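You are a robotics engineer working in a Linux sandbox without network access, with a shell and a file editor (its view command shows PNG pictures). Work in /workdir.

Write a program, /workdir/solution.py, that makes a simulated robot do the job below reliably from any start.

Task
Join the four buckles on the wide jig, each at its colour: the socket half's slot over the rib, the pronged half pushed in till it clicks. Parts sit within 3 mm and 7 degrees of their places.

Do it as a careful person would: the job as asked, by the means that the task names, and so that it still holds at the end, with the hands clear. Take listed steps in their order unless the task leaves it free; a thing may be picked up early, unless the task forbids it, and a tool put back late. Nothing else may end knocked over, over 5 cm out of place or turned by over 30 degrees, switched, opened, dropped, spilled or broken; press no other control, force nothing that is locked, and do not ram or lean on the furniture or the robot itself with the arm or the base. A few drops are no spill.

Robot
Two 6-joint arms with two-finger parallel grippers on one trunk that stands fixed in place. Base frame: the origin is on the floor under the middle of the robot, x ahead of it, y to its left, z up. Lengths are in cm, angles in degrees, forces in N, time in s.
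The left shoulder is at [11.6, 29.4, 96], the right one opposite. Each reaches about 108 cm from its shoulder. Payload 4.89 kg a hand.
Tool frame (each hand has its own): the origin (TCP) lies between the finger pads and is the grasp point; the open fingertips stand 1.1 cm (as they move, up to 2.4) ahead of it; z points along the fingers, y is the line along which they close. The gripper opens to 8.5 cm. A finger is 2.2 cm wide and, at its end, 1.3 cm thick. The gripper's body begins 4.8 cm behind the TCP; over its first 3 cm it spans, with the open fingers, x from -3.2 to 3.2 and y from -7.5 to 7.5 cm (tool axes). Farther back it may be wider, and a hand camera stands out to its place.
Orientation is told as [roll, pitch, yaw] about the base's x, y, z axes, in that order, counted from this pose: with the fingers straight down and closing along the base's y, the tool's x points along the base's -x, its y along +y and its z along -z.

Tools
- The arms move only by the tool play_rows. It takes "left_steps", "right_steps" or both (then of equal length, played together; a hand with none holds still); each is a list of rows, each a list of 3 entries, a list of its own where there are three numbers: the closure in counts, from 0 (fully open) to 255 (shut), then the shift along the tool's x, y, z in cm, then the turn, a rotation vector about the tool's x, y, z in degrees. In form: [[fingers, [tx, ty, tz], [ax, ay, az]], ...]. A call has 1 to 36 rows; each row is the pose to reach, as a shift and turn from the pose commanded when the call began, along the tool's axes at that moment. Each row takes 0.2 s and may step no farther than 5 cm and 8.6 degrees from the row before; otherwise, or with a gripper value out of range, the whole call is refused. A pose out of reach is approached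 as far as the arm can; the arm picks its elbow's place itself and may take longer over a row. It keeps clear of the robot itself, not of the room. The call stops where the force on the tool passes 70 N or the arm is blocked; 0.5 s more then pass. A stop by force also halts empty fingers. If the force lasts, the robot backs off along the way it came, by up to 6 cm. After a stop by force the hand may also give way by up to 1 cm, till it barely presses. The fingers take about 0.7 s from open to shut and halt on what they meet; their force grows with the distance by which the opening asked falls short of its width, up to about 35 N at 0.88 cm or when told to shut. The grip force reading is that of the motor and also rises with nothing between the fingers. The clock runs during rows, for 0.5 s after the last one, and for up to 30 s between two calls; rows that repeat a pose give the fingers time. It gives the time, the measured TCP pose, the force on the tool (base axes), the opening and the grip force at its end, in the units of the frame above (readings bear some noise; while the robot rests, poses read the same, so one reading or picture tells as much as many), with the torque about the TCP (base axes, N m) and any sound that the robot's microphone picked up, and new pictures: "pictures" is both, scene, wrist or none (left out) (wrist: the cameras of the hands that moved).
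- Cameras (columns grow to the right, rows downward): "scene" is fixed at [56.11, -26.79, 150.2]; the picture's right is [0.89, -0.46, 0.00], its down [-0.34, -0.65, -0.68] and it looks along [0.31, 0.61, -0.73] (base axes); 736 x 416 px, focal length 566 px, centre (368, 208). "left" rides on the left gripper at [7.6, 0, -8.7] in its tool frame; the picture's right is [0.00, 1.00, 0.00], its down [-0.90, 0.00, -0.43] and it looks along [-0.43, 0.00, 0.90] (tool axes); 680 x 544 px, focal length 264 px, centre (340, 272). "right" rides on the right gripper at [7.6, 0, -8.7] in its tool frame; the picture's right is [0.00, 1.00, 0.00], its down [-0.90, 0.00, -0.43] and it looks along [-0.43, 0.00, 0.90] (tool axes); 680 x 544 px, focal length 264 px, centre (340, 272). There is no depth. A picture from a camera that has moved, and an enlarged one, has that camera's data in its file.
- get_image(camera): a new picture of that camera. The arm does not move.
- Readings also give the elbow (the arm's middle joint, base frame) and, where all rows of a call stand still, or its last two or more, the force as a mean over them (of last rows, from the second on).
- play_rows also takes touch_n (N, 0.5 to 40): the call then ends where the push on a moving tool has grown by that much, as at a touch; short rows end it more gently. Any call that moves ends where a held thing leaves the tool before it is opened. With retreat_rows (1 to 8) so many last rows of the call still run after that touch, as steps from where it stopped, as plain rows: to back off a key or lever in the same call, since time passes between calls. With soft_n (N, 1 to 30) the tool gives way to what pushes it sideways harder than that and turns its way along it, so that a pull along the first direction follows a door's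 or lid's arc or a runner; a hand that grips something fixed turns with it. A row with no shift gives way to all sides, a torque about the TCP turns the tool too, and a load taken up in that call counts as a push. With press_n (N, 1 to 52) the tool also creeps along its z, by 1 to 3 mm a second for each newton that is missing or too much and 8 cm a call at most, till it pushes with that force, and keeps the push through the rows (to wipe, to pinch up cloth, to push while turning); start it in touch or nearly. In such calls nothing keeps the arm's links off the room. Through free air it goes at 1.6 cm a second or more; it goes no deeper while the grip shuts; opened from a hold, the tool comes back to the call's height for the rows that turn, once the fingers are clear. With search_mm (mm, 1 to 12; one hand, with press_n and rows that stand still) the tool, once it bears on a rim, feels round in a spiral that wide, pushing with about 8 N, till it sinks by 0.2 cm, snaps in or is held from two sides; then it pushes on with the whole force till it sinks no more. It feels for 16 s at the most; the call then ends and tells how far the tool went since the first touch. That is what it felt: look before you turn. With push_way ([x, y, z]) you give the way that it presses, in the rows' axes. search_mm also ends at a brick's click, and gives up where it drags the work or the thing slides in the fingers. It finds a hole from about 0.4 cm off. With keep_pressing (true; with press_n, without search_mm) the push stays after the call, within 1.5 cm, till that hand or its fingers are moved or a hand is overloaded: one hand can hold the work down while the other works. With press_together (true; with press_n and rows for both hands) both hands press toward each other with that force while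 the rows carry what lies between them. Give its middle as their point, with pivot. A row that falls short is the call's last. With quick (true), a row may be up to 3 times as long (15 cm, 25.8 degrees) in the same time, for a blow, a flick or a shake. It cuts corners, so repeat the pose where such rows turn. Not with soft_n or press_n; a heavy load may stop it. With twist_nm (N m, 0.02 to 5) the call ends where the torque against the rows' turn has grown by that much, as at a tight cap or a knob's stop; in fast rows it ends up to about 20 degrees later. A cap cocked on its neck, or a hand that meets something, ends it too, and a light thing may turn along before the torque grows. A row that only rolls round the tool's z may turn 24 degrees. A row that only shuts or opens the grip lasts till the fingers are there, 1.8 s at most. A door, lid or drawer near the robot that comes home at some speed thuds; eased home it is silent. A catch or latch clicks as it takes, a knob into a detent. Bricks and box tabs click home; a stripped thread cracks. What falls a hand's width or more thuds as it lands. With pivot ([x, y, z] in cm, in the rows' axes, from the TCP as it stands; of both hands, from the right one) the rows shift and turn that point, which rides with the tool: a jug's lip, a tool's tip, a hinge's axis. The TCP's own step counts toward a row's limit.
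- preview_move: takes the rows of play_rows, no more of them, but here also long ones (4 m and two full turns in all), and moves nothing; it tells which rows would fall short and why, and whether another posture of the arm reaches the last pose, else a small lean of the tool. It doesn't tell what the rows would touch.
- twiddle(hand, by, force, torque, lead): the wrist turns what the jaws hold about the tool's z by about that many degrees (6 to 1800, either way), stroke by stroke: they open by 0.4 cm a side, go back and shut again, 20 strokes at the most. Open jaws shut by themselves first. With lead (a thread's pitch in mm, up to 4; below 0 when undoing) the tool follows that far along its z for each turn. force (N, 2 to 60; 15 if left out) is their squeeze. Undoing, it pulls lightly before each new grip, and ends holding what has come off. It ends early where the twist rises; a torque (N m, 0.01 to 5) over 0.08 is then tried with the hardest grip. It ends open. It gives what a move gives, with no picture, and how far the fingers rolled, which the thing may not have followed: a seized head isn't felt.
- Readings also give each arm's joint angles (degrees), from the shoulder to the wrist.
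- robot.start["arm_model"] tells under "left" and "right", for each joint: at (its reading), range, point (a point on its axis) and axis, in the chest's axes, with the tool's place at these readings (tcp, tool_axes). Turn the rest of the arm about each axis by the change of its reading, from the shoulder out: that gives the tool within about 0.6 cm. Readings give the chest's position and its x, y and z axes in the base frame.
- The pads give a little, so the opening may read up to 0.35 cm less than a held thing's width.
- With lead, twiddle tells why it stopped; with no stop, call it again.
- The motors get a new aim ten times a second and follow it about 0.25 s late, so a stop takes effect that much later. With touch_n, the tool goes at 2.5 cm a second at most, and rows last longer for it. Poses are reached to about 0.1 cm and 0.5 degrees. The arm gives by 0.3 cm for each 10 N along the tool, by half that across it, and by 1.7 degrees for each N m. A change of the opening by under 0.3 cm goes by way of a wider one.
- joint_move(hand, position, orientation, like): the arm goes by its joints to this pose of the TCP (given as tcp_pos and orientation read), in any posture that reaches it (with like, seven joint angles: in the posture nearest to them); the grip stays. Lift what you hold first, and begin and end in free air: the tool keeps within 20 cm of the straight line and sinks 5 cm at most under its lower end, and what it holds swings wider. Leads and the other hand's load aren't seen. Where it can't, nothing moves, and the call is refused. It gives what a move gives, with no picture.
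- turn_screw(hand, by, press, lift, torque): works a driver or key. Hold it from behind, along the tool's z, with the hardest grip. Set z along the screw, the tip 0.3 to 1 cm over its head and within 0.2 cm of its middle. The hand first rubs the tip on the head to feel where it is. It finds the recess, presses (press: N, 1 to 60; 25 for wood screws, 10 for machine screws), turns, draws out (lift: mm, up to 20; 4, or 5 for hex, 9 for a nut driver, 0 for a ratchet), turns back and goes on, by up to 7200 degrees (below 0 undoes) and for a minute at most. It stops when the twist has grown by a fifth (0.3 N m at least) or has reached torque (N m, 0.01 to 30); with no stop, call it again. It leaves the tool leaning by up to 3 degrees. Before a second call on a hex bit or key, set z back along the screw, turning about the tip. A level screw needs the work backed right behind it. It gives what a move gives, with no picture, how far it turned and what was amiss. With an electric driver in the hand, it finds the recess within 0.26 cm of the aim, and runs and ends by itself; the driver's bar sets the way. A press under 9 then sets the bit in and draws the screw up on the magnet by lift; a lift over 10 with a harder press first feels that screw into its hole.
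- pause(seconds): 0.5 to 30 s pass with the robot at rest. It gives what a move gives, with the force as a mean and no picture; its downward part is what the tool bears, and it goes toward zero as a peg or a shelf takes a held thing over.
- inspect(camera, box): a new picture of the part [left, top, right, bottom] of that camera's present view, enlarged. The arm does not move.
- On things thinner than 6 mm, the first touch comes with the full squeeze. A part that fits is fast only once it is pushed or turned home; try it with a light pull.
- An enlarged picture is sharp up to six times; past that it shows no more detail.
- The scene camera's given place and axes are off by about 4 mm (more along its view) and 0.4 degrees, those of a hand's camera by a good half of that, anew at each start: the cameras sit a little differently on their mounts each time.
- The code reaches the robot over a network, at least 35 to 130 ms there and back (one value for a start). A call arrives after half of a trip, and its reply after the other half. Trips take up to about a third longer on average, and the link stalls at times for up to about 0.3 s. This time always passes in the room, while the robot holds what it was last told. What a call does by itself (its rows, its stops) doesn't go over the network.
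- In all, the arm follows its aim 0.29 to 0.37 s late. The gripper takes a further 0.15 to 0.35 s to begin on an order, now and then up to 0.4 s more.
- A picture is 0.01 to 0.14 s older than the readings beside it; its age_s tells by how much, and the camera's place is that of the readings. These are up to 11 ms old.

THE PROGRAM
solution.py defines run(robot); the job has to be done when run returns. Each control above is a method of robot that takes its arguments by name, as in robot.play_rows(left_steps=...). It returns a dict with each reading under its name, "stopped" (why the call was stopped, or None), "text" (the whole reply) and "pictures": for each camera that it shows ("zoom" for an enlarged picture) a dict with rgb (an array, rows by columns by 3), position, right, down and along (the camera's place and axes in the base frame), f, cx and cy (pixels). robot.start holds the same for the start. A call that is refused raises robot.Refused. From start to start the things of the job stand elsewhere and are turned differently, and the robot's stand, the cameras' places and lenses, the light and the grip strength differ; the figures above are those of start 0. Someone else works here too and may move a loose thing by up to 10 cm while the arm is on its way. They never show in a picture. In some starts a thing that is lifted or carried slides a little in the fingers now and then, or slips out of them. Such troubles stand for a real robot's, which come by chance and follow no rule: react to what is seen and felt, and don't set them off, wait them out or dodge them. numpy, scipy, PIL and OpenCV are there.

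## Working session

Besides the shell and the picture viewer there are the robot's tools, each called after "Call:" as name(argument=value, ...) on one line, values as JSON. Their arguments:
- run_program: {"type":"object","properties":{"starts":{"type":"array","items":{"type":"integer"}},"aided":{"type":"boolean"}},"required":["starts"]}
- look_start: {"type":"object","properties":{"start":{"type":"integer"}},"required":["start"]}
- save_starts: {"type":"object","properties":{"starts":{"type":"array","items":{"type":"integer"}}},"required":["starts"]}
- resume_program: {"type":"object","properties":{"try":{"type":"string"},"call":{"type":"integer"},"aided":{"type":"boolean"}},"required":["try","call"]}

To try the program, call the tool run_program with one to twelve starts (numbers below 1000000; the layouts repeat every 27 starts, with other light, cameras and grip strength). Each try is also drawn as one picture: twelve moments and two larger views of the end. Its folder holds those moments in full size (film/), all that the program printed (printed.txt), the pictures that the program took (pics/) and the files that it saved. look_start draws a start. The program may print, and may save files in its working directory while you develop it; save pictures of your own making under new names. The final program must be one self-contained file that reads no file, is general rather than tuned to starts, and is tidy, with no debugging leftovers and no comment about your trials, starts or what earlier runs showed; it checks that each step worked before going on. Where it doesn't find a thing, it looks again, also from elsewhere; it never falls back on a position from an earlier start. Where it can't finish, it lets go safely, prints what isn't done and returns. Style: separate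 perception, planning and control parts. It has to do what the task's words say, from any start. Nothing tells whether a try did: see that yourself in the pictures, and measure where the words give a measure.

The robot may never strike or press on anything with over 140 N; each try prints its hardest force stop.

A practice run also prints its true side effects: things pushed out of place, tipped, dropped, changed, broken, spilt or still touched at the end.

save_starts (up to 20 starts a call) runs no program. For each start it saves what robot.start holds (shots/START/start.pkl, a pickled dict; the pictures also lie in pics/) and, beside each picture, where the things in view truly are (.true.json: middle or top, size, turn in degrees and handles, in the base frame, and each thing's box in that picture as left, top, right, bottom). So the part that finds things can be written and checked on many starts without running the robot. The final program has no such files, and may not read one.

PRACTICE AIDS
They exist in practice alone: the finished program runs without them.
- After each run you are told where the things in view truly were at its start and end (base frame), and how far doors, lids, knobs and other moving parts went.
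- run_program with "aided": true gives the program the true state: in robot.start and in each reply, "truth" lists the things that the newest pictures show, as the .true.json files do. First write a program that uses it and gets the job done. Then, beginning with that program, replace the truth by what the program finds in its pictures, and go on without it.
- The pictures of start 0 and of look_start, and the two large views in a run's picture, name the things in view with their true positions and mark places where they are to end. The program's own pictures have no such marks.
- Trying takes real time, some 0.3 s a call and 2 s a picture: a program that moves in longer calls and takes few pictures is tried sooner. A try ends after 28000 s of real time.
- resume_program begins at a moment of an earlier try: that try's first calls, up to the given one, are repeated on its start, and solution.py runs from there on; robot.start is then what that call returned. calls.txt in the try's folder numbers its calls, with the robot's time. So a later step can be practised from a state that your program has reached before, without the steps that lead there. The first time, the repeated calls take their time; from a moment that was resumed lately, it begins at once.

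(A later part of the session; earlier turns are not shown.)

```bash
cd /workdir && ls . src dev && cat build.sh && wc -l src/*.py dev/debug.py dev/inject.py && cat src/a_model.py
```

```text
.:
build.sh
dev
pics
runs
shots
solution.py
src
start0

dev:
base.py
debug.py
e1.py
e2.py
e3.py
e4.py
e5.py
fit.py
fit14.pkl
inject.py
layouts.pkl
lv.py
m1.png
m2.png
mont.py
r2.py
rect.py
sol.py
solution_backup.py
t1.py
t10.py
t11.py
t12.py
t13.pkl
t13.py
t14.py
t16.py
t17.py
t2.py
t3.py
t4.py
t5.py
t6.py
t7.py
t8.py
t9.py

src:
a_model.py
b_perception.py
c_planning.py
d_control.py
#!/bin/bash
cd /workdir
python3 - "$1" <<'P'
import glob,sys
s="\n\n".join(open(f).read().rstrip("\n")+"\n" for f in sorted(glob.glob("src/*.py")))
open("dev/sol.py","w").write(s)
open("solution.py","w").write(s+(open("dev/debug.py").read() if sys.argv[1]!="final" else ""))
P
python3 -c "import solution"
  255 src/a_model.py
  474 src/b_perception.py
  289 src/c_planning.py
  434 src/d_control.py
   64 dev/debug.py
   39 dev/inject.py
 1555 total
"""Join four side-release buckles on their jig.

One arm does the job.  It finds the jig, calibrates its hand camera on it, sets every socket
half over its rib and then pushes every pronged half home.  Lengths are in cm, angles in
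degrees; a pose is a 4 x 4 matrix in the robot's base frame unless it is named otherwise.
"""
from collections import namedtuple
from functools import lru_cache
from itertools import combinations, product

import cv2
import numpy as np
from scipy.ndimage import gaussian_filter1d
from scipy.spatial.transform import Rotation

# ======================================================================================
# Geometry
# ======================================================================================


def shift(x=0.0, y=0.0, z=0.0):
    pose = np.eye(4)
    pose[:3, 3] = x, y, z
    return pose


def turn(roll=0.0, pitch=0.0, yaw=0.0):
    pose = np.eye(4)
    pose[:3, :3] = Rotation.from_euler("xyz", [roll, pitch, yaw], degrees=True).as_matrix()
    return pose


def twist(steps, pivot=(0.0, 0.0, 0.0)):
    """Poses for rows of (shift, rotation vector), turning about a pivot."""
    steps = np.atleast_2d(np.asarray(steps, float))
    poses = np.tile(np.eye(4), (len(steps), 1, 1))
    poses[:, :3, :3] = Rotation.from_rotvec(steps[:, 3:], degrees=True).as_matrix()
    poses[:, :3, 3] = steps[:, :3] + pivot - poses[:, :3, :3] @ np.asarray(pivot, float)
    return poses


def inverse(pose):
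    return np.linalg.inv(pose)


def place(pose, points):
    """Points of a frame, told in its parent frame; `pose` may be a stack of poses."""
    points = np.asarray(points, float)
    if pose.ndim == 2:
        return points @ pose[:3, :3].T + pose[:3, 3]
    return points @ pose[:, :3, :3].transpose(0, 2, 1) + pose[:, None, :3, 3]


def yaw_of(pose):
    return np.degrees(np.arctan2(pose[1, 0], pose[0, 0]))


def lean_of(pose):
    return np.degrees(np.arccos(np.clip(pose[2, 2], -1, 1)))


def rotation_between(a, b):
    return Rotation.from_matrix(a[:3, :3].T @ b[:3, :3]).as_rotvec(degrees=True)


def gap_between(a, b):
    """Distance and angle between two poses."""
    return np.linalg.norm(a[:3, 3] - b[:3, 3]), np.linalg.norm(rotation_between(a, b))


def ramp(value, low, high):
    return np.clip((value - low) / (high - low), 0, 1)


FINGERS_DOWN = np.diag([-1.0, 1.0, -1.0, 1.0])


def tool_turn(facing, tilt):
    """The tool with its camera behind it as it faces `facing`, fingers tilted that way."""
    return turn(0, -tilt, facing) @ FINGERS_DOWN


# ======================================================================================
# The things of the job and the gripper
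# ======================================================================================
# The jig's frame lies on the table under the line of ribs; x points from the plate's front
# to the colour marks.  A half's frame lies on its underside, x the way it is pushed in: at
# the slot's middle for a socket, at the shoulder that meets the socket for a pronged half.

WEBBING = {"red": 2.5, "blue": 3.0, "black": 3.8, "orange": 4.5}
LANE = {"red": 10.775, "blue": 3.975, "black": -3.22, "orange": -11.0}
THICKNESS = 1.2
PLATE = (-11.6, 2.8, -15.0, 15.0)
PLATE_TOP = 1.0
RIB_TOP = 2.0
MARK_TOP = 1.04
BOLT_TOP = 1.4
BOLTS = tuple(product((-10.9, 2.1), (-14.3, 14.3)))
PAD_HALF_WIDTH = 1.1
FINGER_THICKNESS = 1.3
FULLY_OPEN = 8.5

# An edge point's wall is the height of the outer face below it, or minus that of the one above.
Edges = namedtuple("Edges", "points tangents walls")
Block = namedtuple("Block", "pose extent top")


def rectangle(x0, x1, y0, y1):
    return [(x0, y0), (x1, y0), (x1, y1), (x0, y1)]


def widened(extent, margin):
    return np.add(extent, [-margin, margin, -margin, margin])


def mirrored(half_outline):
    return half_outline + [(x, -y) for x, y in reversed(half_outline)]


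def raised(outline, z):
    return np.column_stack([np.asarray(outline, float), np.full(len(outline), z)])


def sides(outline, z):
    corners = raised(outline, z)
    return [(start, end, 0.0) for start, end in zip(corners, np.roll(corners, -1, axis=0))]


def wall(start, end, bottom, top):
    """Top and foot of an upright face, seen from outside as running from left to right."""
    return [((*start, z), (*end, z), height)
            for z, height in ((top, top - bottom), (bottom, bottom - top))]


def walls(outline, bottom, top):
    return [edge for start, end in zip(outline, outline[1:] + outline[:1])
            for edge in wall(start, end, bottom, top)]


def sample_edges(segments, spacing):
    samples = []
    for start, end, height in segments:
        start, end = np.asarray(start, float), np.asarray(end, float)
        length = np.linalg.norm(end - start)
        count = max(1, int(length / spacing))
        margin = min(0.15, length / 2) / length
        for along in np.linspace(margin, 1 - margin, count) if count > 1 else [0.5]:
            samples.append((start + along * (end - start), (end - start) / length, height))
    return Edges(*map(np.array, zip(*samples)))


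def mark_extent(colour):
    half = WEBBING[colour] / 2 + 0.3
    return 1.3, 2.5, LANE[colour] - half, LANE[colour] + half


def rib_extent(colour):
    half = WEBBING[colour] / 2 - 0.06
    return -0.29, 0.29, LANE[colour] - half, LANE[colour] + half


def jig_edges():
    marks = [side for colour in LANE for side in sides(rectangle(*mark_extent(colour)), MARK_TOP)]
    rim = sides(rectangle(-11.57, 2.78, -14.96, 14.96), PLATE_TOP - 0.03)
    return Edges(*map(np.concatenate, zip(sample_edges(marks, 0.25), sample_edges(rim, 0.8))))


class Half:
    """One half of a buckle: its shape, and its pose as last seen (None if unknown).

    It is `placed` once it has been felt or heard going home, and `done` while it is seen there.
    """

    def __init__(self, colour, kind):
        self.colour, self.kind = colour, kind
        self.name = f"{colour} {kind} half"
        self.pose = None
        self.placed = self.done = False
        web = WEBBING[colour]
        self.width = web + 0.9
        self.mouth = -(2.35 + web / 2)
        if kind == "socket":
            self._shape_socket(web)
        else:
            self._shape_prongs(web)
        self.extent = (self.back, self.front, -self.width / 2, self.width / 2)
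        self.middle = np.array([(self.back + self.front) / 2, 0, THICKNESS / 2])

    def _shape_socket(self, web):
        side, mouth = -self.width / 2, self.mouth
        self.back, self.front = mouth, 0.85
        self.ends = (self.back, self.front)
        self.holds = (-0.25, mouth + 0.45)
        self.body = mirrored([(mouth, side), (mouth + 0.9, side), (mouth + 1.3, side + 0.5),
                              (-1.25, side + 0.5), (-0.85, side), (0.35, side), (0.85, side + 0.3)])
        self.solids = [(self.body, 0.0, THICKNESS)]
        self.slots = [rectangle(-0.35, 0.35, -web / 2, web / 2)]
        self.edges = self.joined_edges = sample_edges(self._body_edges(), 0.15)

    def _shape_prongs(self, web):
        side, tip, bottom, top = self.width / 2, 1.3 + web / 2, 0.28, 0.92
        self.back, self.front = -2.7, tip
        self.ends = (self.back, tip - 0.4)
        self.holds = (-1.4,)
        self.body = mirrored([(-2.7, 0.3 - side), (-2.1, -side), (0, -side)])
        guide = mirrored([(0, -0.225), (tip - 0.75, -0.225), (tip - 0.4, -0.1)])
        arm = [(0, 0.65), (0, 0.32), (0.95, 0.32), (0.95, 0.16), (1.4, 0.16),
               (tip - 0.45, 0.32), (tip, 0.52), (tip, 0.65)]
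        arms = [[(x, sign * (side - y)) for x, y in arm] for sign in (-1, 1)]
        self.solids = [(self.body, 0.0, THICKNESS)] + [(prong, bottom, top) for prong in [guide] + arms]
        self.slots = [rectangle(start, start + 0.44, -web / 2, web / 2) for start in (-2.1, -1.25)]
        segments = self._body_edges()
        self.joined_edges = sample_edges(segments, 0.15)
        for y, length in ((-0.225, tip - 0.75), (side - 0.65, tip - 0.45), (0.32 - side, 0.95)):
            segments += wall((0.1, y), (length, y), bottom, top)
            segments += wall((length, -y), (0.1, -y), bottom, top)
        self.edges = sample_edges(segments, 0.15)

    def _body_edges(self):
        rims = [side for slot in self.slots for side in sides(slot, THICKNESS)]
        return walls(self.body, 0.0, THICKNESS) + rims

    def home(self, jig):
        """The pose in which this half belongs on the jig."""
        return jig @ shift(0 if self.kind == "socket" else self.mouth, LANE[self.colour], PLATE_TOP)

    def corners(self, pose, margin=0.0):
        return place(pose, raised(rectangle(*widened(self.extent, margin)), THICKNESS))

    def covers(self, point):
        return self.pose is not None and inside(self.extent, place(inverse(self.pose), point))

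    def block(self):
        return Block(self.pose, self.extent, self.corners(self.pose)[:, 2].max())


def fingertip(opening):
    """How far the fingertips stand ahead of the TCP."""
    return np.interp(opening, [0, 2.0, 3.4, 4.5, 5.4, 6.5, 7.5, 8.5],
                     [2.42, 2.41, 2.31, 2.18, 2.03, 1.77, 1.47, 1.09])


def inside(extent, points, margin=0.0):
    x0, x1, y0, y1 = extent
    x, y = points[..., 0], points[..., 1]
    return (x > x0 - margin) & (x < x1 + margin) & (y > y0 - margin) & (y < y1 + margin)


def distance_outside(extent, points):
    x0, x1, y0, y1 = extent
    x, y = points[..., 0], points[..., 1]
    dx, dy = np.maximum(x0 - x, x - x1), np.maximum(y0 - y, y - y1)
    return np.hypot(np.maximum(dx, 0), np.maximum(dy, 0)) + np.minimum(np.maximum(dx, dy), 0)
```

```bash
cd /workdir && cat src/b_perception.py
```

```text
# ======================================================================================
# Perception
# ======================================================================================

PALM_SLOPE = 0.68
Palette = namedtuple("Palette", "white green orange_hue")
PLAIN_PALETTE = Palette(np.ones(3), 0.09, 0.18)
Fit = namedtuple("Fit", "pose support seen")
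Table = namedtuple("Table", "extent bare")
TABLE_GRID = np.stack(np.meshgrid(np.arange(-45, 20, 0.5), np.arange(-50, 50, 0.5), [0.0],
                                  indexing="ij"), axis=-1)[:, :, 0]


class View:
    """A picture and its camera.  `mount` corrects the camera's given place."""

    def __init__(self, picture, tool=None, opening=None, mount=None):
        self.image = picture["rgb"].astype(np.float32)
        self.size = np.array(self.image.shape[1::-1])
        self.focal = picture["f"]
        self.centre = np.array([picture["cx"], picture["cy"]]) - 0.5
        axes = np.column_stack([picture["right"], picture["down"], picture["along"]])
        self.given = shift(*picture["position"])
        self.given[:3, :3] = Rotation.from_matrix(axes).as_matrix()
        self.tool, self.opening = tool, opening
        self.remount(np.eye(4) if mount is None else mount)

    def remount(self, mount):
        self.camera = self.given @ mount
        self.eye = self.camera[:3, 3]
        self.clear = np.ones(self.image.shape[:2], np.float32)
        if self.tool is not None:
            self._hide_gripper()

    def _hide_gripper(self):
        half, tip = self.opening / 2, fingertip(self.opening)
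        boxes = [((-1.2, 1.2), (half - 0.05, half + 0.75), (tip - 4.0, tip + 0.1)),
                 ((-1.2, 1.2), (half, half + FINGER_THICKNESS), (tip - 4.0, tip - 0.7)),
                 ((-1.5, 1.5), (half - 0.1, half + 3.2), (-4.8, tip - 3.4)),
                 ((-1.5, 1.7), (half, 7.5), (-5.5, tip - 4.1))]
        for box, sign in product(boxes, (-1, 1)):
            corners = np.array(list(product(*box))) * [1, sign, 1]
            pixels = self.project(place(self.tool, corners)).round().astype(np.int32)
            cv2.fillConvexPoly(self.clear, cv2.convexHull(pixels), 0)
        self.clear[max(0, int(self.centre[1] + PALM_SLOPE * self.focal)):] = 0

    def project(self, points, camera=None):
        camera = self.camera if camera is None else camera
        local = (points - camera[:3, 3]) @ camera[:3, :3]
        return self.centre + self.focal * local[..., :2] / np.maximum(local[..., 2:], 0.1)

    def ray(self, pixel):
        return self.camera[:3, :3] @ np.append((pixel - self.centre) / self.focal, 1)

    def onto_level(self, points, height):
        """Where the lines of sight through these points cross a level plane."""
        rays = points - self.eye
        return self.eye + rays * (height - self.eye[2]) / rays[..., 2:]

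    def pixels_per_cm(self, point):
        return self.focal / np.linalg.norm(point - self.eye)


def sample(image, pixels):
    """An image's values at these pixels; zero outside it."""
    grid = pixels.reshape(len(pixels), -1, 2).astype(np.float32)
    values = cv2.remap(image, grid[..., 0], grid[..., 1], cv2.INTER_LINEAR)
    return values.reshape(pixels.shape[:-1] + image.shape[2:])


# ---- colours -------------------------------------------------------------------------


def chroma(rgb):
    """Green, warm and blue tint, the hue from red (0) to yellow (1), and brightness."""
    total = rgb.sum(axis=-1) + 10
    r, g, b = np.moveaxis(rgb, -1, 0) / total
    hue = (g - b) / np.maximum(r - np.minimum(g, b), 0.05)
    return g - (r + b) / 2, r - g, b - (r + g) / 2, hue, total / 3


def colour_maps(view, palette):
    """How much each pixel looks like the table, a neutral surface or one of the colours."""
    smooth = cv2.GaussianBlur(view.image, (0, 0), 0.7) / palette.white.astype(np.float32)
    green, warm, blue, hue, brightness = chroma(smooth)
    table = ramp(green, 0.3 * palette.green, 0.6 * palette.green) * ramp(blue, 0.1, 0.06)
    warmth, blueness = ramp(warm, 0.1, 0.2), ramp(blue, 0.08, 0.16)
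    orange = ramp(hue, palette.orange_hue - 0.05, palette.orange_hue + 0.05)
    maps = {"table": table, "red": warmth * (1 - orange), "orange": warmth * orange,
            "blue": blueness, "brightness": brightness,
            "neutral": (1 - table) * ramp(warm, 0.12, 0.07) * ramp(blue, 0.1, 0.06)}
    return {name: values.astype(np.float32) for name, values in maps.items()}


def patch(extent, z, columns, rows, inset):
    x0, x1, y0, y1 = extent
    return raised(list(product(np.linspace(x0 + inset, x1 - inset, columns),
                               np.linspace(y0 + inset, y1 - inset, rows))), z)


MARK_POINTS = {colour: patch(mark_extent(colour), MARK_TOP, 2, 5, 0.45) for colour in LANE}
PLATE_POINTS = patch((PLATE[0], -1.0) + PLATE[2:], PLATE_TOP, 5, 11, 1.0)
AROUND_PLATE = sample_edges(sides(rectangle(-13.5, 5.0, -17.0, 17.0), 0.0), 2.0).points


def learn_palette(view, jig):
    """This camera's colours, from the grey plate, the marks and the table round them."""
    def colour_at(points):
        pixels = view.project(place(jig, points))
        seen = sample(view.clear, pixels) > 0.9
        return np.median(sample(view.image, pixels[seen] if seen.any() else pixels), axis=0)

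    white = colour_at(PLATE_POINTS)
    white = white / white.mean()
    hues = [chroma(colour_at(MARK_POINTS[colour]) / white)[3] for colour in ("red", "orange")]
    return Palette(white, chroma(colour_at(AROUND_PLATE) / white)[0], float(np.mean(hues)))


# ---- fitting known edges -------------------------------------------------------------


def edge_pixels(view, edges, poses):
    """Pixels of edge points and the edges' normals in the picture."""
    pixels = view.project(place(poses, edges.points))
    along = view.project(place(poses, edges.points + 0.02 * edges.tangents)) - pixels
    along /= np.linalg.norm(along, axis=-1, keepdims=True) + 1e-9
    return pixels, np.stack([-along[..., 1], along[..., 0]], axis=-1)


def nearest_edges(view, pixels, normals, reach):
    """Offset of the best colour step along each normal, and whether there is one."""
    span = np.ceil(reach) + 5
    offsets = np.arange(-span, span + 0.25, 0.5)
    across = np.arange(-3, 4)[:, None, None] * normals[:, None, None, ::-1] * [1, -1]
    grid = pixels[:, None, None] + across + offsets[:, None] * normals[:, None, None]
    profiles = sample(view.image, grid).mean(axis=1)
    slope = np.linalg.norm(gaussian_filter1d(profiles, 1.6, axis=1, order=1), axis=2)
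    peaks = np.zeros(slope.shape, bool)
    peaks[:, 1:-1] = (slope[:, 1:-1] >= slope[:, :-2]) & (slope[:, 1:-1] > slope[:, 2:])
    peaks &= (np.abs(offsets) <= reach) & (slope > max(0.5, 2.5 * np.percentile(slope, 30)))
    best = (peaks * np.sqrt(slope) * np.exp(-0.5 * (offsets / reach) ** 2)).argmax(axis=1)
    best = best.clip(1, len(offsets) - 2)
    rows = np.arange(len(pixels))
    before, top, after = (slope[rows, best + step] for step in (-1, 0, 1))
    between = 0.25 * (before - after) / np.minimum(before - 2 * top + after, -1e-6)
    return offsets[best] + between.clip(-0.5, 0.5), peaks[rows, best]


def plain_edges(view, edges, pose, body=None):
    """The edges that show from this view: not behind the body, nor blurred into a wall's foot."""
    rays = place(inverse(pose), view.eye) - edges.points
    outward = np.cross(edges.tangents, (0, 0, 1))
    shown = abs(edges.walls) * (outward * rays).sum(axis=1) / np.linalg.norm(rays, axis=1)
    plain = np.where(edges.walls < 0, shown > 0.015, (shown < 0.015) | (shown > 0.15))
    if body is not None:
        at_top = edges.points + rays * (THICKNESS - edges.points[:, 2:]) / rays[:, 2:]
        plain &= ~((edges.points[:, 2] < THICKNESS - 0.01) & inside(body, at_top, -0.02))
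    return plain


def match_edges(view, edges, pose, reach_cm, body=None):
    """Edge points in sight, which of them were found, where, and their normals."""
    pixels, normals = edge_pixels(view, edges, pose)
    reach = max(1.2, reach_cm * view.pixels_per_cm(place(pose, edges.points.mean(axis=0))))
    visible = plain_edges(view, edges, pose, body) & (sample(view.clear, pixels) > 0.99) & np.all(
        (pixels > reach + 4) & (pixels < view.size - reach - 5), axis=1)
    offsets, found = nearest_edges(view, pixels, normals, reach)
    return visible, visible & found, pixels + offsets[:, None] * normals, normals


def robust_step(residuals, spreads, drift, scale):
    """Minimise pixel residuals near zero, weighing outliers down; `spreads` is the prior."""
    free = np.flatnonzero(spreads)
    at_rest = residuals(np.zeros(len(spreads)))
    jacobian = np.column_stack([(residuals(1e-3 * np.eye(len(spreads))[k]) - at_rest) / 1e-3
                                for k in free])
    prior = (scale / spreads[free]) ** 2
    step = np.zeros(len(free))
    for _ in range(5):
        weights = 1 / (1 + ((at_rest + jacobian @ step) / scale) ** 2)
        normal = jacobian.T @ (jacobian * weights[:, None]) + np.diag(prior)
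        step = -np.linalg.solve(normal, jacobian.T @ (weights * at_rest) + prior * drift[free])
    full = np.zeros(len(spreads))
    full[free] = step
    return full


def fit_edges(views, edges, pose, spreads, reaches, body=None, mount=None):
    """Refine a pose; with `mount`, the camera's mounting too (six more `spreads`)."""
    spreads = np.asarray(spreads, float)
    pivot = edges.points.mean(axis=0)
    drift = np.zeros(len(spreads))
    for reach in reaches:
        matches = [match_edges(view, edges, pose, reach, body) for view in views]

        def residuals(step):
            points = place(pose @ twist(step[:6], pivot)[0], edges.points)
            nudge = np.eye(4) if mount is None else twist(step[6:])[0]
            return np.concatenate([
                ((view.project(points[found], view.camera @ nudge) - pixels[found])
                 * normals[found]).sum(axis=1)
                for view, (_, found, pixels, normals) in zip(views, matches)])

        resolution = np.mean([view.pixels_per_cm(place(pose, pivot)) for view in views])
        step = robust_step(residuals, spreads, drift, max(0.4, reach * resolution / 4))
        drift += step
        pose = pose @ twist(step[:6], pivot)[0]
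        if mount is not None:
            mount = mount @ twist(step[6:])[0]
            for view in views:
                view.remount(mount)
    matches = [match_edges(view, edges, pose, 0.035, body) for view in views]
    visible, found = (sum(match[k].sum() for match in matches) for k in (0, 1))
    plain = sum(plain_edges(view, edges, pose, body).sum() for view in views)
    fit = Fit(pose, found / max(visible, 1), visible / plain)
    return fit if mount is None else (fit, mount)


def likeliest(view, edges, poses, count):
    """The poses, unlike each other, whose edges lie best on the picture's edges."""
    resolution = view.pixels_per_cm(poses[0][:3, 3])
    smooth = cv2.GaussianBlur(np.sqrt(view.image), (0, 0), max(1.0, 0.05 * resolution))
    dy, dx = np.gradient(smooth, axis=(0, 1))
    tensor = np.dstack([(dx * dx).sum(2), 2 * (dx * dy).sum(2), (dy * dy).sum(2)])
    tensor *= view.clear[..., None]
    sparse = np.flatnonzero(plain_edges(view, edges, poses[len(poses) // 2]))[::2]
    pixels, normals = edge_pixels(view, Edges(*(column[sparse] for column in edges)), poses)
    nx, ny = normals[..., 0], normals[..., 1]
    energy = (sample(tensor, pixels) * np.stack([nx * nx, nx * ny, ny * ny], axis=-1)).sum(axis=-1)
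    scores = (np.maximum(energy, 0) ** 0.2).mean(axis=1)
    chosen = []
    while len(chosen) < count and scores.max() > 0:
        best = scores.argmax()
        chosen.append(poses[best])
        apart = np.linalg.norm(pixels - pixels[best], axis=2).mean(axis=1)
        scores[apart < 0.12 * resolution] = 0
    return chosen


# ---- the jig and the table -----------------------------------------------------------

JIG_EDGES = jig_edges()


def spot_jig(view):
    """Rough pose of the jig from any two of its colour marks; None if it is not in sight."""
    maps = colour_maps(view, PLAIN_PALETTE)
    rays = {}
    for colour in ("red", "blue", "orange"):
        blobs = (maps[colour] * view.clear > 0.5).astype(np.uint8)
        _, _, stats, centres = cv2.connectedComponentsWithStats(blobs)
        rays[colour] = [view.ray(centre) for centre, area in zip(centres[1:], stats[1:, 4])
                        if 8 <= area <= 2500 and view.ray(centre)[2] < -0.1]
    poses = []
    for left, right in combinations(rays, 2):
        for a, b in product(rays[left], rays[right]):
            a, b = a / -a[2], b / -b[2]
            depth = (LANE[left] - LANE[right]) / max(np.linalg.norm(a - b), 1e-6)
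            mark = view.eye + depth * a
            if 50 < mark[2] < 100:
                yaw = np.degrees(np.arctan2(*(a - b)[1::-1])) - 90
                poses.append(shift(*mark) @ turn(yaw=yaw) @ shift(-1.9, -LANE[left], -MARK_TOP))
    if not poses:
        return None
    poses = np.array(poses)

    def share(name, points):
        return sample(maps[name] * view.clear, view.project(place(poses, points))).mean(axis=1)

    marks = sum(share(colour, MARK_POINTS[colour]) for colour in rays) / len(rays)
    scores = marks * share("neutral", PLATE_POINTS) * share("table", AROUND_PLATE)
    return poses[scores.argmax()] if scores.max() > 0.22 else None


def fit_jig(view, rough):
    """Fit the jig's edges, at any distance from the camera near that of a rough pose."""
    sight = place(rough, (1.9, 0, MARK_TOP)) - view.eye
    distances = twist(np.outer(np.arange(-0.14, 0.145, 0.01), np.append(sight, np.zeros(3))))
    steps = np.arange(-0.6, 0.7, 0.3)
    nearby = rough @ twist(list(product(steps, steps, [0], [0], [0], (-1, 0, 1))))
    poses = (distances[:, None] @ nearby).reshape(-1, 4, 4)
    fits = [fit_edges([view], JIG_EDGES, pose, (2, 2, 2, 0, 0, 5), (0.4, 0.3, 0.2, 0.15))
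            for pose in likeliest(view, JIG_EDGES, poses, 3) + [rough]]
    return max(fits, key=lambda fit: fit.support * fit.seen)


def calibrate(views, jig):
    """Fit the jig's pose and the hand camera's mounting error to views from several sides."""
    spreads = (2, 2, 2, 0, 0, 5) + (0.3,) * 3 + (0.3,) * 3
    return fit_edges(views, JIG_EDGES, jig, spreads, (0.9, 0.7, 0.5, 0.4, 0.3, 0.2, 0.15, 0.1, 0.08),
                     mount=np.eye(4))


def map_table(view, jig, palette):
    """The bare table round the jig and where it ends, in the jig's frame."""
    pixels = view.project(place(jig, TABLE_GRID))
    bare = sample(colour_maps(view, palette)["table"] * view.clear, pixels) > 0.5
    solid = cv2.morphologyEx(bare.astype(np.uint8), cv2.MORPH_OPEN, np.ones((3, 3), np.uint8))
    _, labels, stats, _ = cv2.connectedComponentsWithStats(solid)
    solid = labels == 1 + stats[1:, 4].argmax()
    x, y = TABLE_GRID[:, 0, 0], TABLE_GRID[0, :, 1]
    rows = [y[row] for row in solid[(x > -30) & (x < -5)] if row.any()]
    columns = [x[column] for column in solid.T[np.abs(y) < 12] if column.any()]
    front = np.median([column[0] for column in columns])
    right, left = np.median([(row[0], row[-1]) for row in rows], axis=0)
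    return Table((front, PLATE[1] + 2, right, left), solid)


# ---- the buckle halves ---------------------------------------------------------------

PLAN_SCALE = 8
TEMPLATE_REACH = 5.5
FLAT = (1, 1, 0, 0, 0, 10)
FREE = (1, 1, 1, 15, 15, 15)
FINE_REACHES = (0.2, 0.15, 0.1, 0.07, 0.05)
SURE_SUPPORT = 0.78
LEAST_SUPPORT = 0.5
LEAST_MERIT = 1.3
Match = namedtuple("Match", "score view half spot yaw")
Sighting = namedtuple("Sighting", "merit support half pose")


def body_extent(half):
    return None if half.kind == "socket" else (half.back, 0.0) + half.extent[2:]


def plan_map(view, maps, colour, jig, table, extent):
    """How much each spot of `extent` looks like this colour, seen from above."""
    x0, x1, y0, y1 = extent
    grid = np.stack(np.meshgrid(np.arange(x0, x1, 1 / PLAN_SCALE), np.arange(y0, y1, 1 / PLAN_SCALE),
                                [THICKNESS / 2]), axis=-1)[:, :, 0]
    points = place(jig, grid)
    pixels = view.project(points)
    clear = sample(view.clear, pixels) * inside(table.extent, grid, 0.5)
    on_plate = place(inverse(jig), view.onto_level(points, jig[2, 3] + MARK_TOP))
    if colour == "black":
        likeness, brightness = sample(maps["neutral"], pixels), sample(maps["brightness"], pixels)
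        plate = inside(PLATE, on_plate, 0.1) & (clear > 0.9)
        if plate.any():
            level = np.percentile(brightness[plate], 75)
            likeness[plate] *= ramp(brightness[plate], 0.7 * level, 0.5 * level)
    else:
        likeness = sample(maps[colour], pixels)
    return (likeness * clear * ~inside(mark_extent(colour), on_plate, 0.1)).astype(np.float32)


def silhouette(view, half, pose, jig, spot):
    """Template for a plan map round `spot`: plus on the half's top, minus in a band round it."""
    size = int(2 * TEMPLATE_REACH * PLAN_SCALE) + 1
    to_jig = inverse(jig)

    def cells(outline, z):
        seen = view.onto_level(place(pose, raised(outline, z)), jig[2, 3] + THICKNESS / 2)
        return (place(to_jig, seen)[:, :2] - spot + TEMPLATE_REACH) * PLAN_SCALE

    def filled(rings):
        canvas = np.zeros((2 * size, 2 * size), np.uint8)
        for ring in rings:
            cv2.fillPoly(canvas, [(2 * ring + 0.5).round().astype(np.int32)], 1)
        return cv2.resize(canvas.astype(np.float32), (size, size), interpolation=cv2.INTER_AREA)

    rims = [(cells(outline, top), cells(outline, bottom)) for outline, bottom, top in half.solids]
    whole = filled(top + blend * (foot - top) for top, foot in rims for blend in np.linspace(0, 1, 6))
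    tops = filled(top for top, _ in rims) * (1 - filled(cells(slot, THICKNESS) for slot in half.slots))
    band = cv2.dilate(whole, cv2.getStructuringElement(cv2.MORPH_ELLIPSE, (11, 11))) - whole
    return tops / tops.sum() - band / whole.sum()


def resting_pose(view, half, jig, spot, yaw, height):
    """Pose of a level half at this height whose middle is seen over `spot`."""
    seen = place(jig, np.append(spot, THICKNESS / 2))
    middle = view.onto_level(seen, jig[2, 3] + height + THICKNESS / 2)
    return shift(*middle) @ turn(yaw=yaw_of(jig) + yaw) @ shift(*-half.middle)


def crowded_boxes(likeness):
    """Boxes (left, top, right, bottom), none too large, that cover where the colour is dense."""
    margin, tile = int(TEMPLATE_REACH * PLAN_SCALE), 10 * PLAN_SCALE
    dense = cv2.blur(likeness, (3 * PLAN_SCALE + 1,) * 2)[margin:-margin, margin:-margin] > 0.25
    for left, top, width, height, _ in cv2.connectedComponentsWithStats(dense.astype(np.uint8))[2][1:]:
        for x, y in product(range(left, left + width, tile), range(top, top + height, tile)):
            if dense[y:y + tile, x:x + tile].any():
                yield (max(0, x - PLAN_SCALE), max(0, y - PLAN_SCALE),
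                       min(x + tile, left + width) + PLAN_SCALE, min(y + tile, top + height) + PLAN_SCALE)


def match_silhouette(view, maps, half, jig, table, extent):
    """The best few matches of a half's outline within `extent`."""
    likeness = plan_map(view, maps, half.colour, jig, table, widened(extent, TEMPLATE_REACH))
    size, origin = int(2 * TEMPLATE_REACH * PLAN_SCALE), np.array([extent[0], extent[2]])
    matches = []
    for left, top, right, bottom in crowded_boxes(likeness):
        crop = likeness[top:bottom + size, left:right + size]
        spot = origin + np.array([left + right, top + bottom]) / 2 / PLAN_SCALE
        for yaw in range(0, 360, 8):
            pose = resting_pose(view, half, jig, spot, yaw, 0.0)
            scores = cv2.matchTemplate(crop, silhouette(view, half, pose, jig, spot), cv2.TM_CCORR)
            _, score, _, cell = cv2.minMaxLoc(scores)
            matches.append(Match(score, view, half, origin + np.add(cell, [left, top]) / PLAN_SCALE, yaw))
    distinct = []
    for match in sorted(matches, key=lambda match: -match.score):
        if match.score > 0.45 and len(distinct) < 4 and all(
                np.linalg.norm(match.spot - other.spot) > 2
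                or abs((match.yaw - other.yaw + 180) % 360 - 180) > 30 for other in distinct):
            distinct.append(match)
    return distinct


def fit_level(match, jig):
    """Fit a half that lies level on the table or on the plate."""
    _, view, half, spot, yaw = match
    pose = resting_pose(view, half, jig, spot, yaw, PLATE_TOP if inside(PLATE, spot) else 0.0)
    steps = np.arange(-0.3, 0.31, 0.1)
    nearby = twist(list(product(steps, steps, [0], [0], [0], range(-6, 7, 3))), half.middle)
    fits = [fit_edges([view], half.edges, start, FLAT, FINE_REACHES[1:], body_extent(half))
            for start in likeliest(view, half.edges, pose @ nearby, 2) or [pose]]
    return max(fits, key=lambda fit: fit.support)


def fit_leaning(match, jig):
    """Fit a half that may lie aslant on something."""
    _, view, half, spot, yaw = match
    steps, leans = (-0.3, -0.15, 0, 0.15, 0.3), (-24, -12, 0, 12, 24)
    nearby = twist(list(product(steps, steps, [0], leans, leans, (-6, 0, 6))), half.middle)
    poses = [resting_pose(view, half, jig, spot, yaw, height) for height in np.arange(0.4, 2.5, 0.5)]
    starts = [start for pose in poses for start in likeliest(view, half.edges, pose @ nearby, 2)]
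    fits = [fit_edges([view], half.edges, start, FREE, (0.25,) + FINE_REACHES, body_extent(half))
            for start in starts or poses[:1]]
    return max(fits, key=lambda fit: fit.support)


def locate(views, palette, wanted, halves, jig, table, extent):
    """Give each wanted half the pose at which it is best seen, or None."""
    def taken(half, point):
        return any(other.colour == half.colour and other.covers(point) for other in halves)

    matches = []
    for view in views:
        maps = colour_maps(view, palette)
        for half in wanted:
            half.pose = None
            matches += match_silhouette(view, maps, half, jig, table, extent)
    sightings = []
    for fitter, handicap, least in ((fit_level, 0.0, SURE_SUPPORT), (fit_leaning, 0.08, LEAST_SUPPORT)):
        for match in matches:
            if match.half.pose is None and not taken(match.half, place(jig, (*match.spot, 0))):
                fit = fitter(match, jig)
                support = fit.support * fit.seen
                sightings.append(Sighting(match.score + support - handicap, support, match.half, fit.pose))
        for merit, support, half, pose in sorted(sightings, key=lambda sighting: -sighting.merit):
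            if (half.pose is None and support > least and merit > LEAST_MERIT
                    and not taken(half, place(pose, half.middle))):
                half.pose = pose


def fit_held(view, half, expected):
    """Pose of a half between the fingers, which may have slid or swung about the pads."""
    to_tool = inverse(view.tool) @ expected
    steps = np.arange(-0.75, 0.8, 0.125)
    pads = (0, 0, fingertip(view.opening) - 0.6)
    slips = twist(list(product(steps, [0], steps, [0], range(-20, 21, 5), [0])), pads)
    starts = [expected] + likeliest(view, half.edges, view.tool @ slips @ to_tool, 4)
    closing = abs(to_tool[1, :3])
    spreads = np.hstack([0.3 - 0.1 * closing, 0.2 + 4 * closing])
    fits = [fit_edges([view], half.edges, start, spreads, FINE_REACHES, body_extent(half))
            for start in starts]
    return max(fits, key=lambda fit: round(fit.support, 2))


def fit_in_lane(view, half, home):
    """Pose of a half that should be at its home, or short of it on its way in."""
    starts = [home @ shift(-short) for short in np.arange(0, half.front + 1, 0.3)]
    fits = [fit_edges([view], half.joined_edges, start, FLAT, FINE_REACHES) for start in starts]
    return max(fits, key=lambda fit: round(fit.support * fit.seen, 2))
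```

```bash
cd /workdir && cat src/c_planning.py
```

```text
# ======================================================================================
# Planning
# ======================================================================================

ARM_SIDE = {"left": 1, "right": -1}
ARM_BASE = {hand: np.array([6.0, 42.0 * side, 96.0]) for hand, side in ARM_SIDE.items()}
LONGEST_STRETCH = 80.8
WIDEST_ROLL = 170
CAMERA = np.array([7.6, 0.0, -8.7])
HAND_BALLS = np.array([(8.2, 0, -10, 3.2), (0, 0, -8, 3.7), (0, 0, -14, 4.2), (0, 0, -24.2, 5)]
                      + [(0, y, -6.5, 2.2) for y in (-5.5, 5.5)])
HEADROOM = 2.6
CARD_LEAN = np.radians(24)
TRAVEL_HEIGHT = 4.0
CARRY_HEIGHT = 2.8
APPROACH_PLAY = 1.3
RELEASE_PLAY = 0.9
LEAST_FINGER_ROOM = 0.1

Posture = namedtuple("Posture", "stretch heading roll balls")
Grasp = namedtuple("Grasp", "tool width lengthwise contact cost")
Plan = namedtuple("Plan", "grasp goal final")


def above(pose, height):
    return shift(z=height) @ pose


# ---- the arm and the room round it ---------------------------------------------------


def posture(hand, poses):
    """How the arm stands at a stack of tool poses; `balls` (x, y, z, radius) enclose its end."""
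    side, fingers = ARM_SIDE[hand], poses[:, :3, 2]
    wrist = poses[:, :3, 3] - 24.2 * fingers - ARM_BASE[hand]
    heading = np.arctan2(wrist[:, 1], wrist[:, 0]) + side * np.arcsin(
        13.4 / np.maximum(np.hypot(wrist[:, 0], wrist[:, 1]), 13.4))
    across = np.column_stack([-np.sin(heading), np.cos(heading), np.zeros(len(poses))])
    link = np.cross(fingers, across)
    link /= np.linalg.norm(link, axis=1, keepdims=True)
    joint = wrist - 10 * link
    forearm = joint + side * 13.4 * across
    roll = np.arctan2((link * poses[:, :3, 1]).sum(1), -(link * poses[:, :3, 0]).sum(1))
    housings = ARM_BASE[hand] + np.stack([joint, forearm], axis=1)
    centres = np.concatenate([housings, place(poses, HAND_BALLS[:, :3])], axis=1)
    radii = np.broadcast_to(np.append([5.0, 5.5], HAND_BALLS[:, 3]), centres.shape[:2])
    return Posture(np.linalg.norm(forearm, axis=1), np.degrees(heading), np.degrees(roll),
                   np.dstack([centres, radii]))


def lean_and_yaw(hand, pose):
    """A tool's lean as a rotation vector, and its yaw counted the way the wrist rolls."""
    axis = np.cross([0, 0, -1], pose[:3, 2])
    lean = axis * np.arccos(np.clip(-pose[2, 2], -1, 1)) / max(np.linalg.norm(axis), 1e-9)
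    yaw = yaw_of(Rotation.from_rotvec(-lean).as_matrix() @ (pose @ FINGERS_DOWN)[:3, :3])
    arm = posture(hand, pose[None])
    return np.degrees(lean), yaw + 360 * np.round((arm.heading[0] - arm.roll[0] - yaw) / 360)


def glide(hand, start, goal, step):
    """Poses on the straight way to a goal, turning without passing the wrist's limit."""
    a, b = (np.hstack([pose[:3, 3], *lean_and_yaw(hand, pose)]) for pose in (start, goal))
    change = b - a
    angle = np.linalg.norm(change[3:6]) + abs(change[6])
    count = int(max(np.linalg.norm(change[:3]) / step, angle / 8.0)) + 1
    states = a + np.linspace(0, 1, count + 1)[1:, None] * change
    yaws = twist(np.column_stack([np.zeros((count, 5)), states[:, 6]]))
    return twist(states[:, :6]) @ yaws @ FINGERS_DOWN


def drawn_in(hand, pose, radius=45.0):
    """The same tool pose, pulled back toward the arm's own base."""
    reach = (pose[:3, 3] - ARM_BASE[hand]) * [1, 1, 0]
    return shift(*reach * min(0.0, radius / np.linalg.norm(reach) - 1)) @ pose


class Workspace:
    """Where one arm may go: in its reach, over the table, short of what stands round it."""

    def __init__(self, hand, jig, table=None):
        self.hand, self.jig, self.table = hand, jig, table

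    def slack(self, poses):
        """Room to the nearest limit at each tool pose; below zero the pose is barred."""
        arm = posture(self.hand, poses)
        to_jig = inverse(self.jig)
        x, y, z = np.moveaxis(place(to_jig, arm.balls[..., :3]), -1, 0)
        radius = arm.balls[..., 3]
        # The instruction card may rise right behind the jig, leaning back.
        rooms = [(PLATE[1] - x) * np.cos(CARD_LEAN) + z * np.sin(CARD_LEAN) - radius,
                 2 * (z - radius - HEADROOM)]
        base = place(to_jig, ARM_BASE[self.hand])[1]
        if self.table is not None:
            # A wall may rise from a side of the table unless the arm itself comes from there.
            for edge, way in zip(self.table.extent[2:], (-1, 1)):
                if way * (edge - base) > 0:
                    rooms.append(way * (edge - y) - radius)
        return np.min([room.min(axis=1) for room in rooms]
                      + [LONGEST_STRETCH - arm.stretch, (WIDEST_ROLL - abs(arm.roll)) / 5], axis=0)

    def route(self, start, goal):
        """Waypoints to a goal, by way of the table's middle if need be; None if there are none."""
        least = min(0.0, self.slack(np.array([start, goal])).min()) - 0.15
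        ways = [[goal]]
        for x, y in ((-16, 0), (-22, 0), (-22, -10)):
            height = min(start[2, 3], goal[2, 3]) + 2 - self.jig[2, 3]
            hub = place(self.jig, (x, y, max(height, 9.0)))
            ways.append([shift(*hub - pose[:3, 3]) @ pose for pose in (start, goal)] + [goal])
        for way in ways:
            legs = [glide(self.hand, a, b, 2.0) for a, b in zip([start] + way, way)]
            if self.slack(np.concatenate(legs)).min() > least:
                return way
        return None

    def viewpoint(self, target, distance, turns):
        """The first tool pose, of these (facing, tilt), that has a jig point well in view."""
        sight = CAMERA + distance * np.array([-0.26, 0.0, 0.966])
        poses = np.array([self.jig @ shift(*target) @ tool_turn(*angles) @ shift(*-sight)
                          for angles in turns])
        return next(iter(poses[self.slack(poses) > 0.5]), None)


# ---- room for the fingers ------------------------------------------------------------


def jig_blocks(jig):
    bolts = [Block(jig, (x - 0.45, x + 0.45, y - 0.45, y + 0.45), jig[2, 3] + BOLT_TOP)
             for x, y in BOLTS]
    ribs = [Block(jig, rib_extent(colour), jig[2, 3] + RIB_TOP) for colour in LANE]
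    return [Block(jig, PLATE, jig[2, 3] + PLATE_TOP)] + bolts + ribs


@lru_cache(maxsize=None)
def finger_points(width, play):
    """Points on the fingers, in the tool's frame, as they shut from `play` wider onto `width`."""
    points = []
    for opening in (width, width + play):
        for depth, thickness in ((0, 0.75), (0.35, 1.0), (0.7, FINGER_THICKNESS),
                                 (1.4, FINGER_THICKNESS), (2.2, FINGER_THICKNESS)):
            points += product(np.linspace(-PAD_HALF_WIDTH, PAD_HALF_WIDTH, 5),
                              np.outer((-1, 1), (opening / 2, opening / 2 + thickness)).ravel(),
                              [fingertip(opening) - depth])
    return np.array(points)


def finger_room(jig, blocks, tool, width, play):
    """The fingers' least distance from these blocks and the table; heights count double."""
    points = place(tool, finger_points(width, play))
    rooms = [2 * (points[:, 2].min() - jig[2, 3])]
    for block in blocks:
        beside = distance_outside(block.extent, place(inverse(block.pose), points))
        rooms.append(np.maximum(beside, 2 * (points[:, 2] - block.top)).min())
    return min(rooms)


# ---- grasps --------------------------------------------------------------------------


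def grasp_at(middle, facing, tilt, width, floor):
    """Tool pose whose pads bear on `middle` and end `floor` above the half's underside."""
    rotation = tool_turn(facing, tilt)
    pad = place(rotation, list(product(np.linspace(-PAD_HALF_WIDTH, PAD_HALF_WIDTH, 23), [0],
                                       fingertip(width) - np.linspace(0, 2, 21))))
    rise = floor - pad[:, 2].min()
    bearing = pad[pad[:, 2] + rise < THICKNESS].mean(axis=0)
    return shift(middle - bearing[0], -bearing[1], rise) @ rotation


@lru_cache(maxsize=None)
def grasps(half):
    """All ways to hold a half, the most wanted first."""
    holds = [(hold, facing, half.width, 0.8 * rank)
             for rank, hold in enumerate(half.holds) for facing in (0, 180)]
    holds += [(np.mean(half.ends), facing, np.ptp(half.ends), 2.0) for facing in (-90, 90)]
    found = [Grasp(grasp_at(middle, facing, tilt, width, floor), width, facing % 180 != 0,
                   (middle, floor), cost + abs(tilt + 20) / 50 + 4 * (floor - 0.25))
             for middle, facing, width, cost in holds
             for tilt in range(-45, 26, 5) for floor in (0.25, 0.55)]
    return sorted(found, key=lambda grasp: grasp.cost)


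def entry(half):
    """Where a pronged half stands before its push, in the frame of its home."""
    return shift(-half.front - 0.3)


class Planner:
    """Chooses how to hold a half and where to take it.

    `misses` lists the (half's pose, grasp's contact) of each pick that failed.
    """

    def __init__(self, space, halves, misses):
        self.space, self.jig, self.halves, self.misses = space, space.jig, halves, misses

    def others(self, half):
        return [other for other in self.halves if other is not half and other.pose is not None]

    def blocks(self, half):
        return jig_blocks(self.jig) + [other.block() for other in self.others(half)]

    def costs(self, half, pose, play, allowed):
        """What each allowed grasp costs with the half at this pose; infinite if it cannot be."""
        options = grasps(half)
        tools = pose @ np.array([grasp.tool for grasp in options])
        slack = np.minimum(self.space.slack(tools), self.space.slack(above(tools, TRAVEL_HEIGHT)))
        middle = place(pose, half.middle)
        near = [block for block in self.blocks(half)
                if distance_outside(block.extent, place(inverse(block.pose), middle)) < 8]
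        costs = np.full(len(options), np.inf)
        for k in np.flatnonzero((slack > 0) & allowed):
            room = finger_room(self.jig, near, tools[k], options[k].width, play)
            if room > LEAST_FINGER_ROOM:
                costs[k] = 5 * max(0, 0.45 - room) + 0.4 * max(0, 2 - slack[k])
        return costs

    def lifting_costs(self, half):
        """What each grasp costs with the half where it lies."""
        failed = [contact for pose, contact in self.misses if gap_between(pose, half.pose)[0] < 0.5]
        untried = np.array([grasp.contact not in failed for grasp in grasps(half)])
        own = np.array([grasp.cost for grasp in grasps(half)])
        return own + self.costs(half, half.pose, APPROACH_PLAY, untried)

    def lane_is_free(self, half):
        """Whether no other loose half lies where this one has to go."""
        home = half.home(self.jig)
        run_up = 0.0 if half.kind == "socket" else entry(half)[0, 3]
        lane = np.add(half.extent, (run_up, 0, 0, 0))
        return not any(inside(lane, place(inverse(home) @ other.pose, other.edges.points), 0.1).any()
                       for other in self.others(half) if not other.done)

    def fitting_costs(self, half):
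        """What each grasp costs when the half is brought home with it."""
        home, free = half.home(self.jig), self.lane_is_free(half)
        if half.kind == "socket":
            return self.costs(half, home, RELEASE_PLAY, free)
        sideways = np.array([not grasp.lengthwise for grasp in grasps(half)])
        tools = home @ np.array([grasp.tool for grasp in grasps(half)])
        reached = self.space.slack(above(tools, TRAVEL_HEIGHT)) > 0.3
        return self.costs(half, home @ entry(half), 0.0, sideways & reached & free)

    def direct(self, half):
        """A plan that takes the half home in one grasp, or None."""
        costs = self.lifting_costs(half) + self.fitting_costs(half)
        if np.isfinite(costs.min()):
            return Plan(grasps(half)[costs.argmin()], half.home(self.jig), True)
        return None

    def free_spots(self, half):
        """Spots of bare table in front of the jig, the roomiest and nearest first."""
        bare = cv2.distanceTransform(self.space.table.bare.astype(np.uint8), cv2.DIST_L2, 3) / 2
        spots, room = TABLE_GRID[::4, ::4].reshape(-1, 3), bare[::4, ::4].ravel()
        for block in self.blocks(half) + [half.block()]:
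            local = place(inverse(block.pose) @ self.jig, spots)
            room = np.minimum(room, distance_outside(block.extent, local))
        lane = np.array([PLATE[0] - 5, LANE[half.colour] / 2, 0])
        merit = np.minimum(room, 6.0) - 0.08 * np.linalg.norm(spots - lane, axis=1)
        wanted = (room > 4.0) & (spots[:, 0] < PLATE[0])
        return spots[wanted][np.argsort(-merit[wanted])]

    def detour(self, half):
        """A plan that lays the half on a free spot from which it can be taken home, or None."""
        lifting = self.lifting_costs(half)
        fitting = self.fitting_costs(half) + [grasp.cost for grasp in grasps(half)]
        if not np.isfinite(lifting.min() + fitting.min()):
            return None
        plans = []
        for spot in self.free_spots(half)[:60:3]:
            for yaw in (0, -25, 25, -50, 50, -90, 90):
                goal = self.jig @ shift(*spot) @ turn(yaw=yaw) @ shift(-half.middle[0])
                laying = lifting + self.costs(half, goal, RELEASE_PLAY, lifting < lifting.min() + 2)
                if np.isfinite(laying.min()):
                    onward = fitting + self.costs(half, goal, APPROACH_PLAY, fitting < fitting.min() + 1)
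                    plans.append((laying.min() + onward.min() + abs(yaw) / 200, laying.argmin(), goal))
            cost, index, goal = min(plans, key=lambda plan: plan[0], default=(np.inf, None, None))
            if np.isfinite(cost):
                return Plan(grasps(half)[index], goal, False)
        return None

    def plan(self, half):
        return self.direct(half) or self.detour(half)

    def hindrance(self, half):
        """The loose half that has to be laid aside before this one can be taken, or None."""
        for other in self.others(half):
            rest = Planner(self.space, [kept for kept in self.halves if kept is not other], self.misses)
            if not other.done and rest.plan(half) is not None:
                return other
        return None
```

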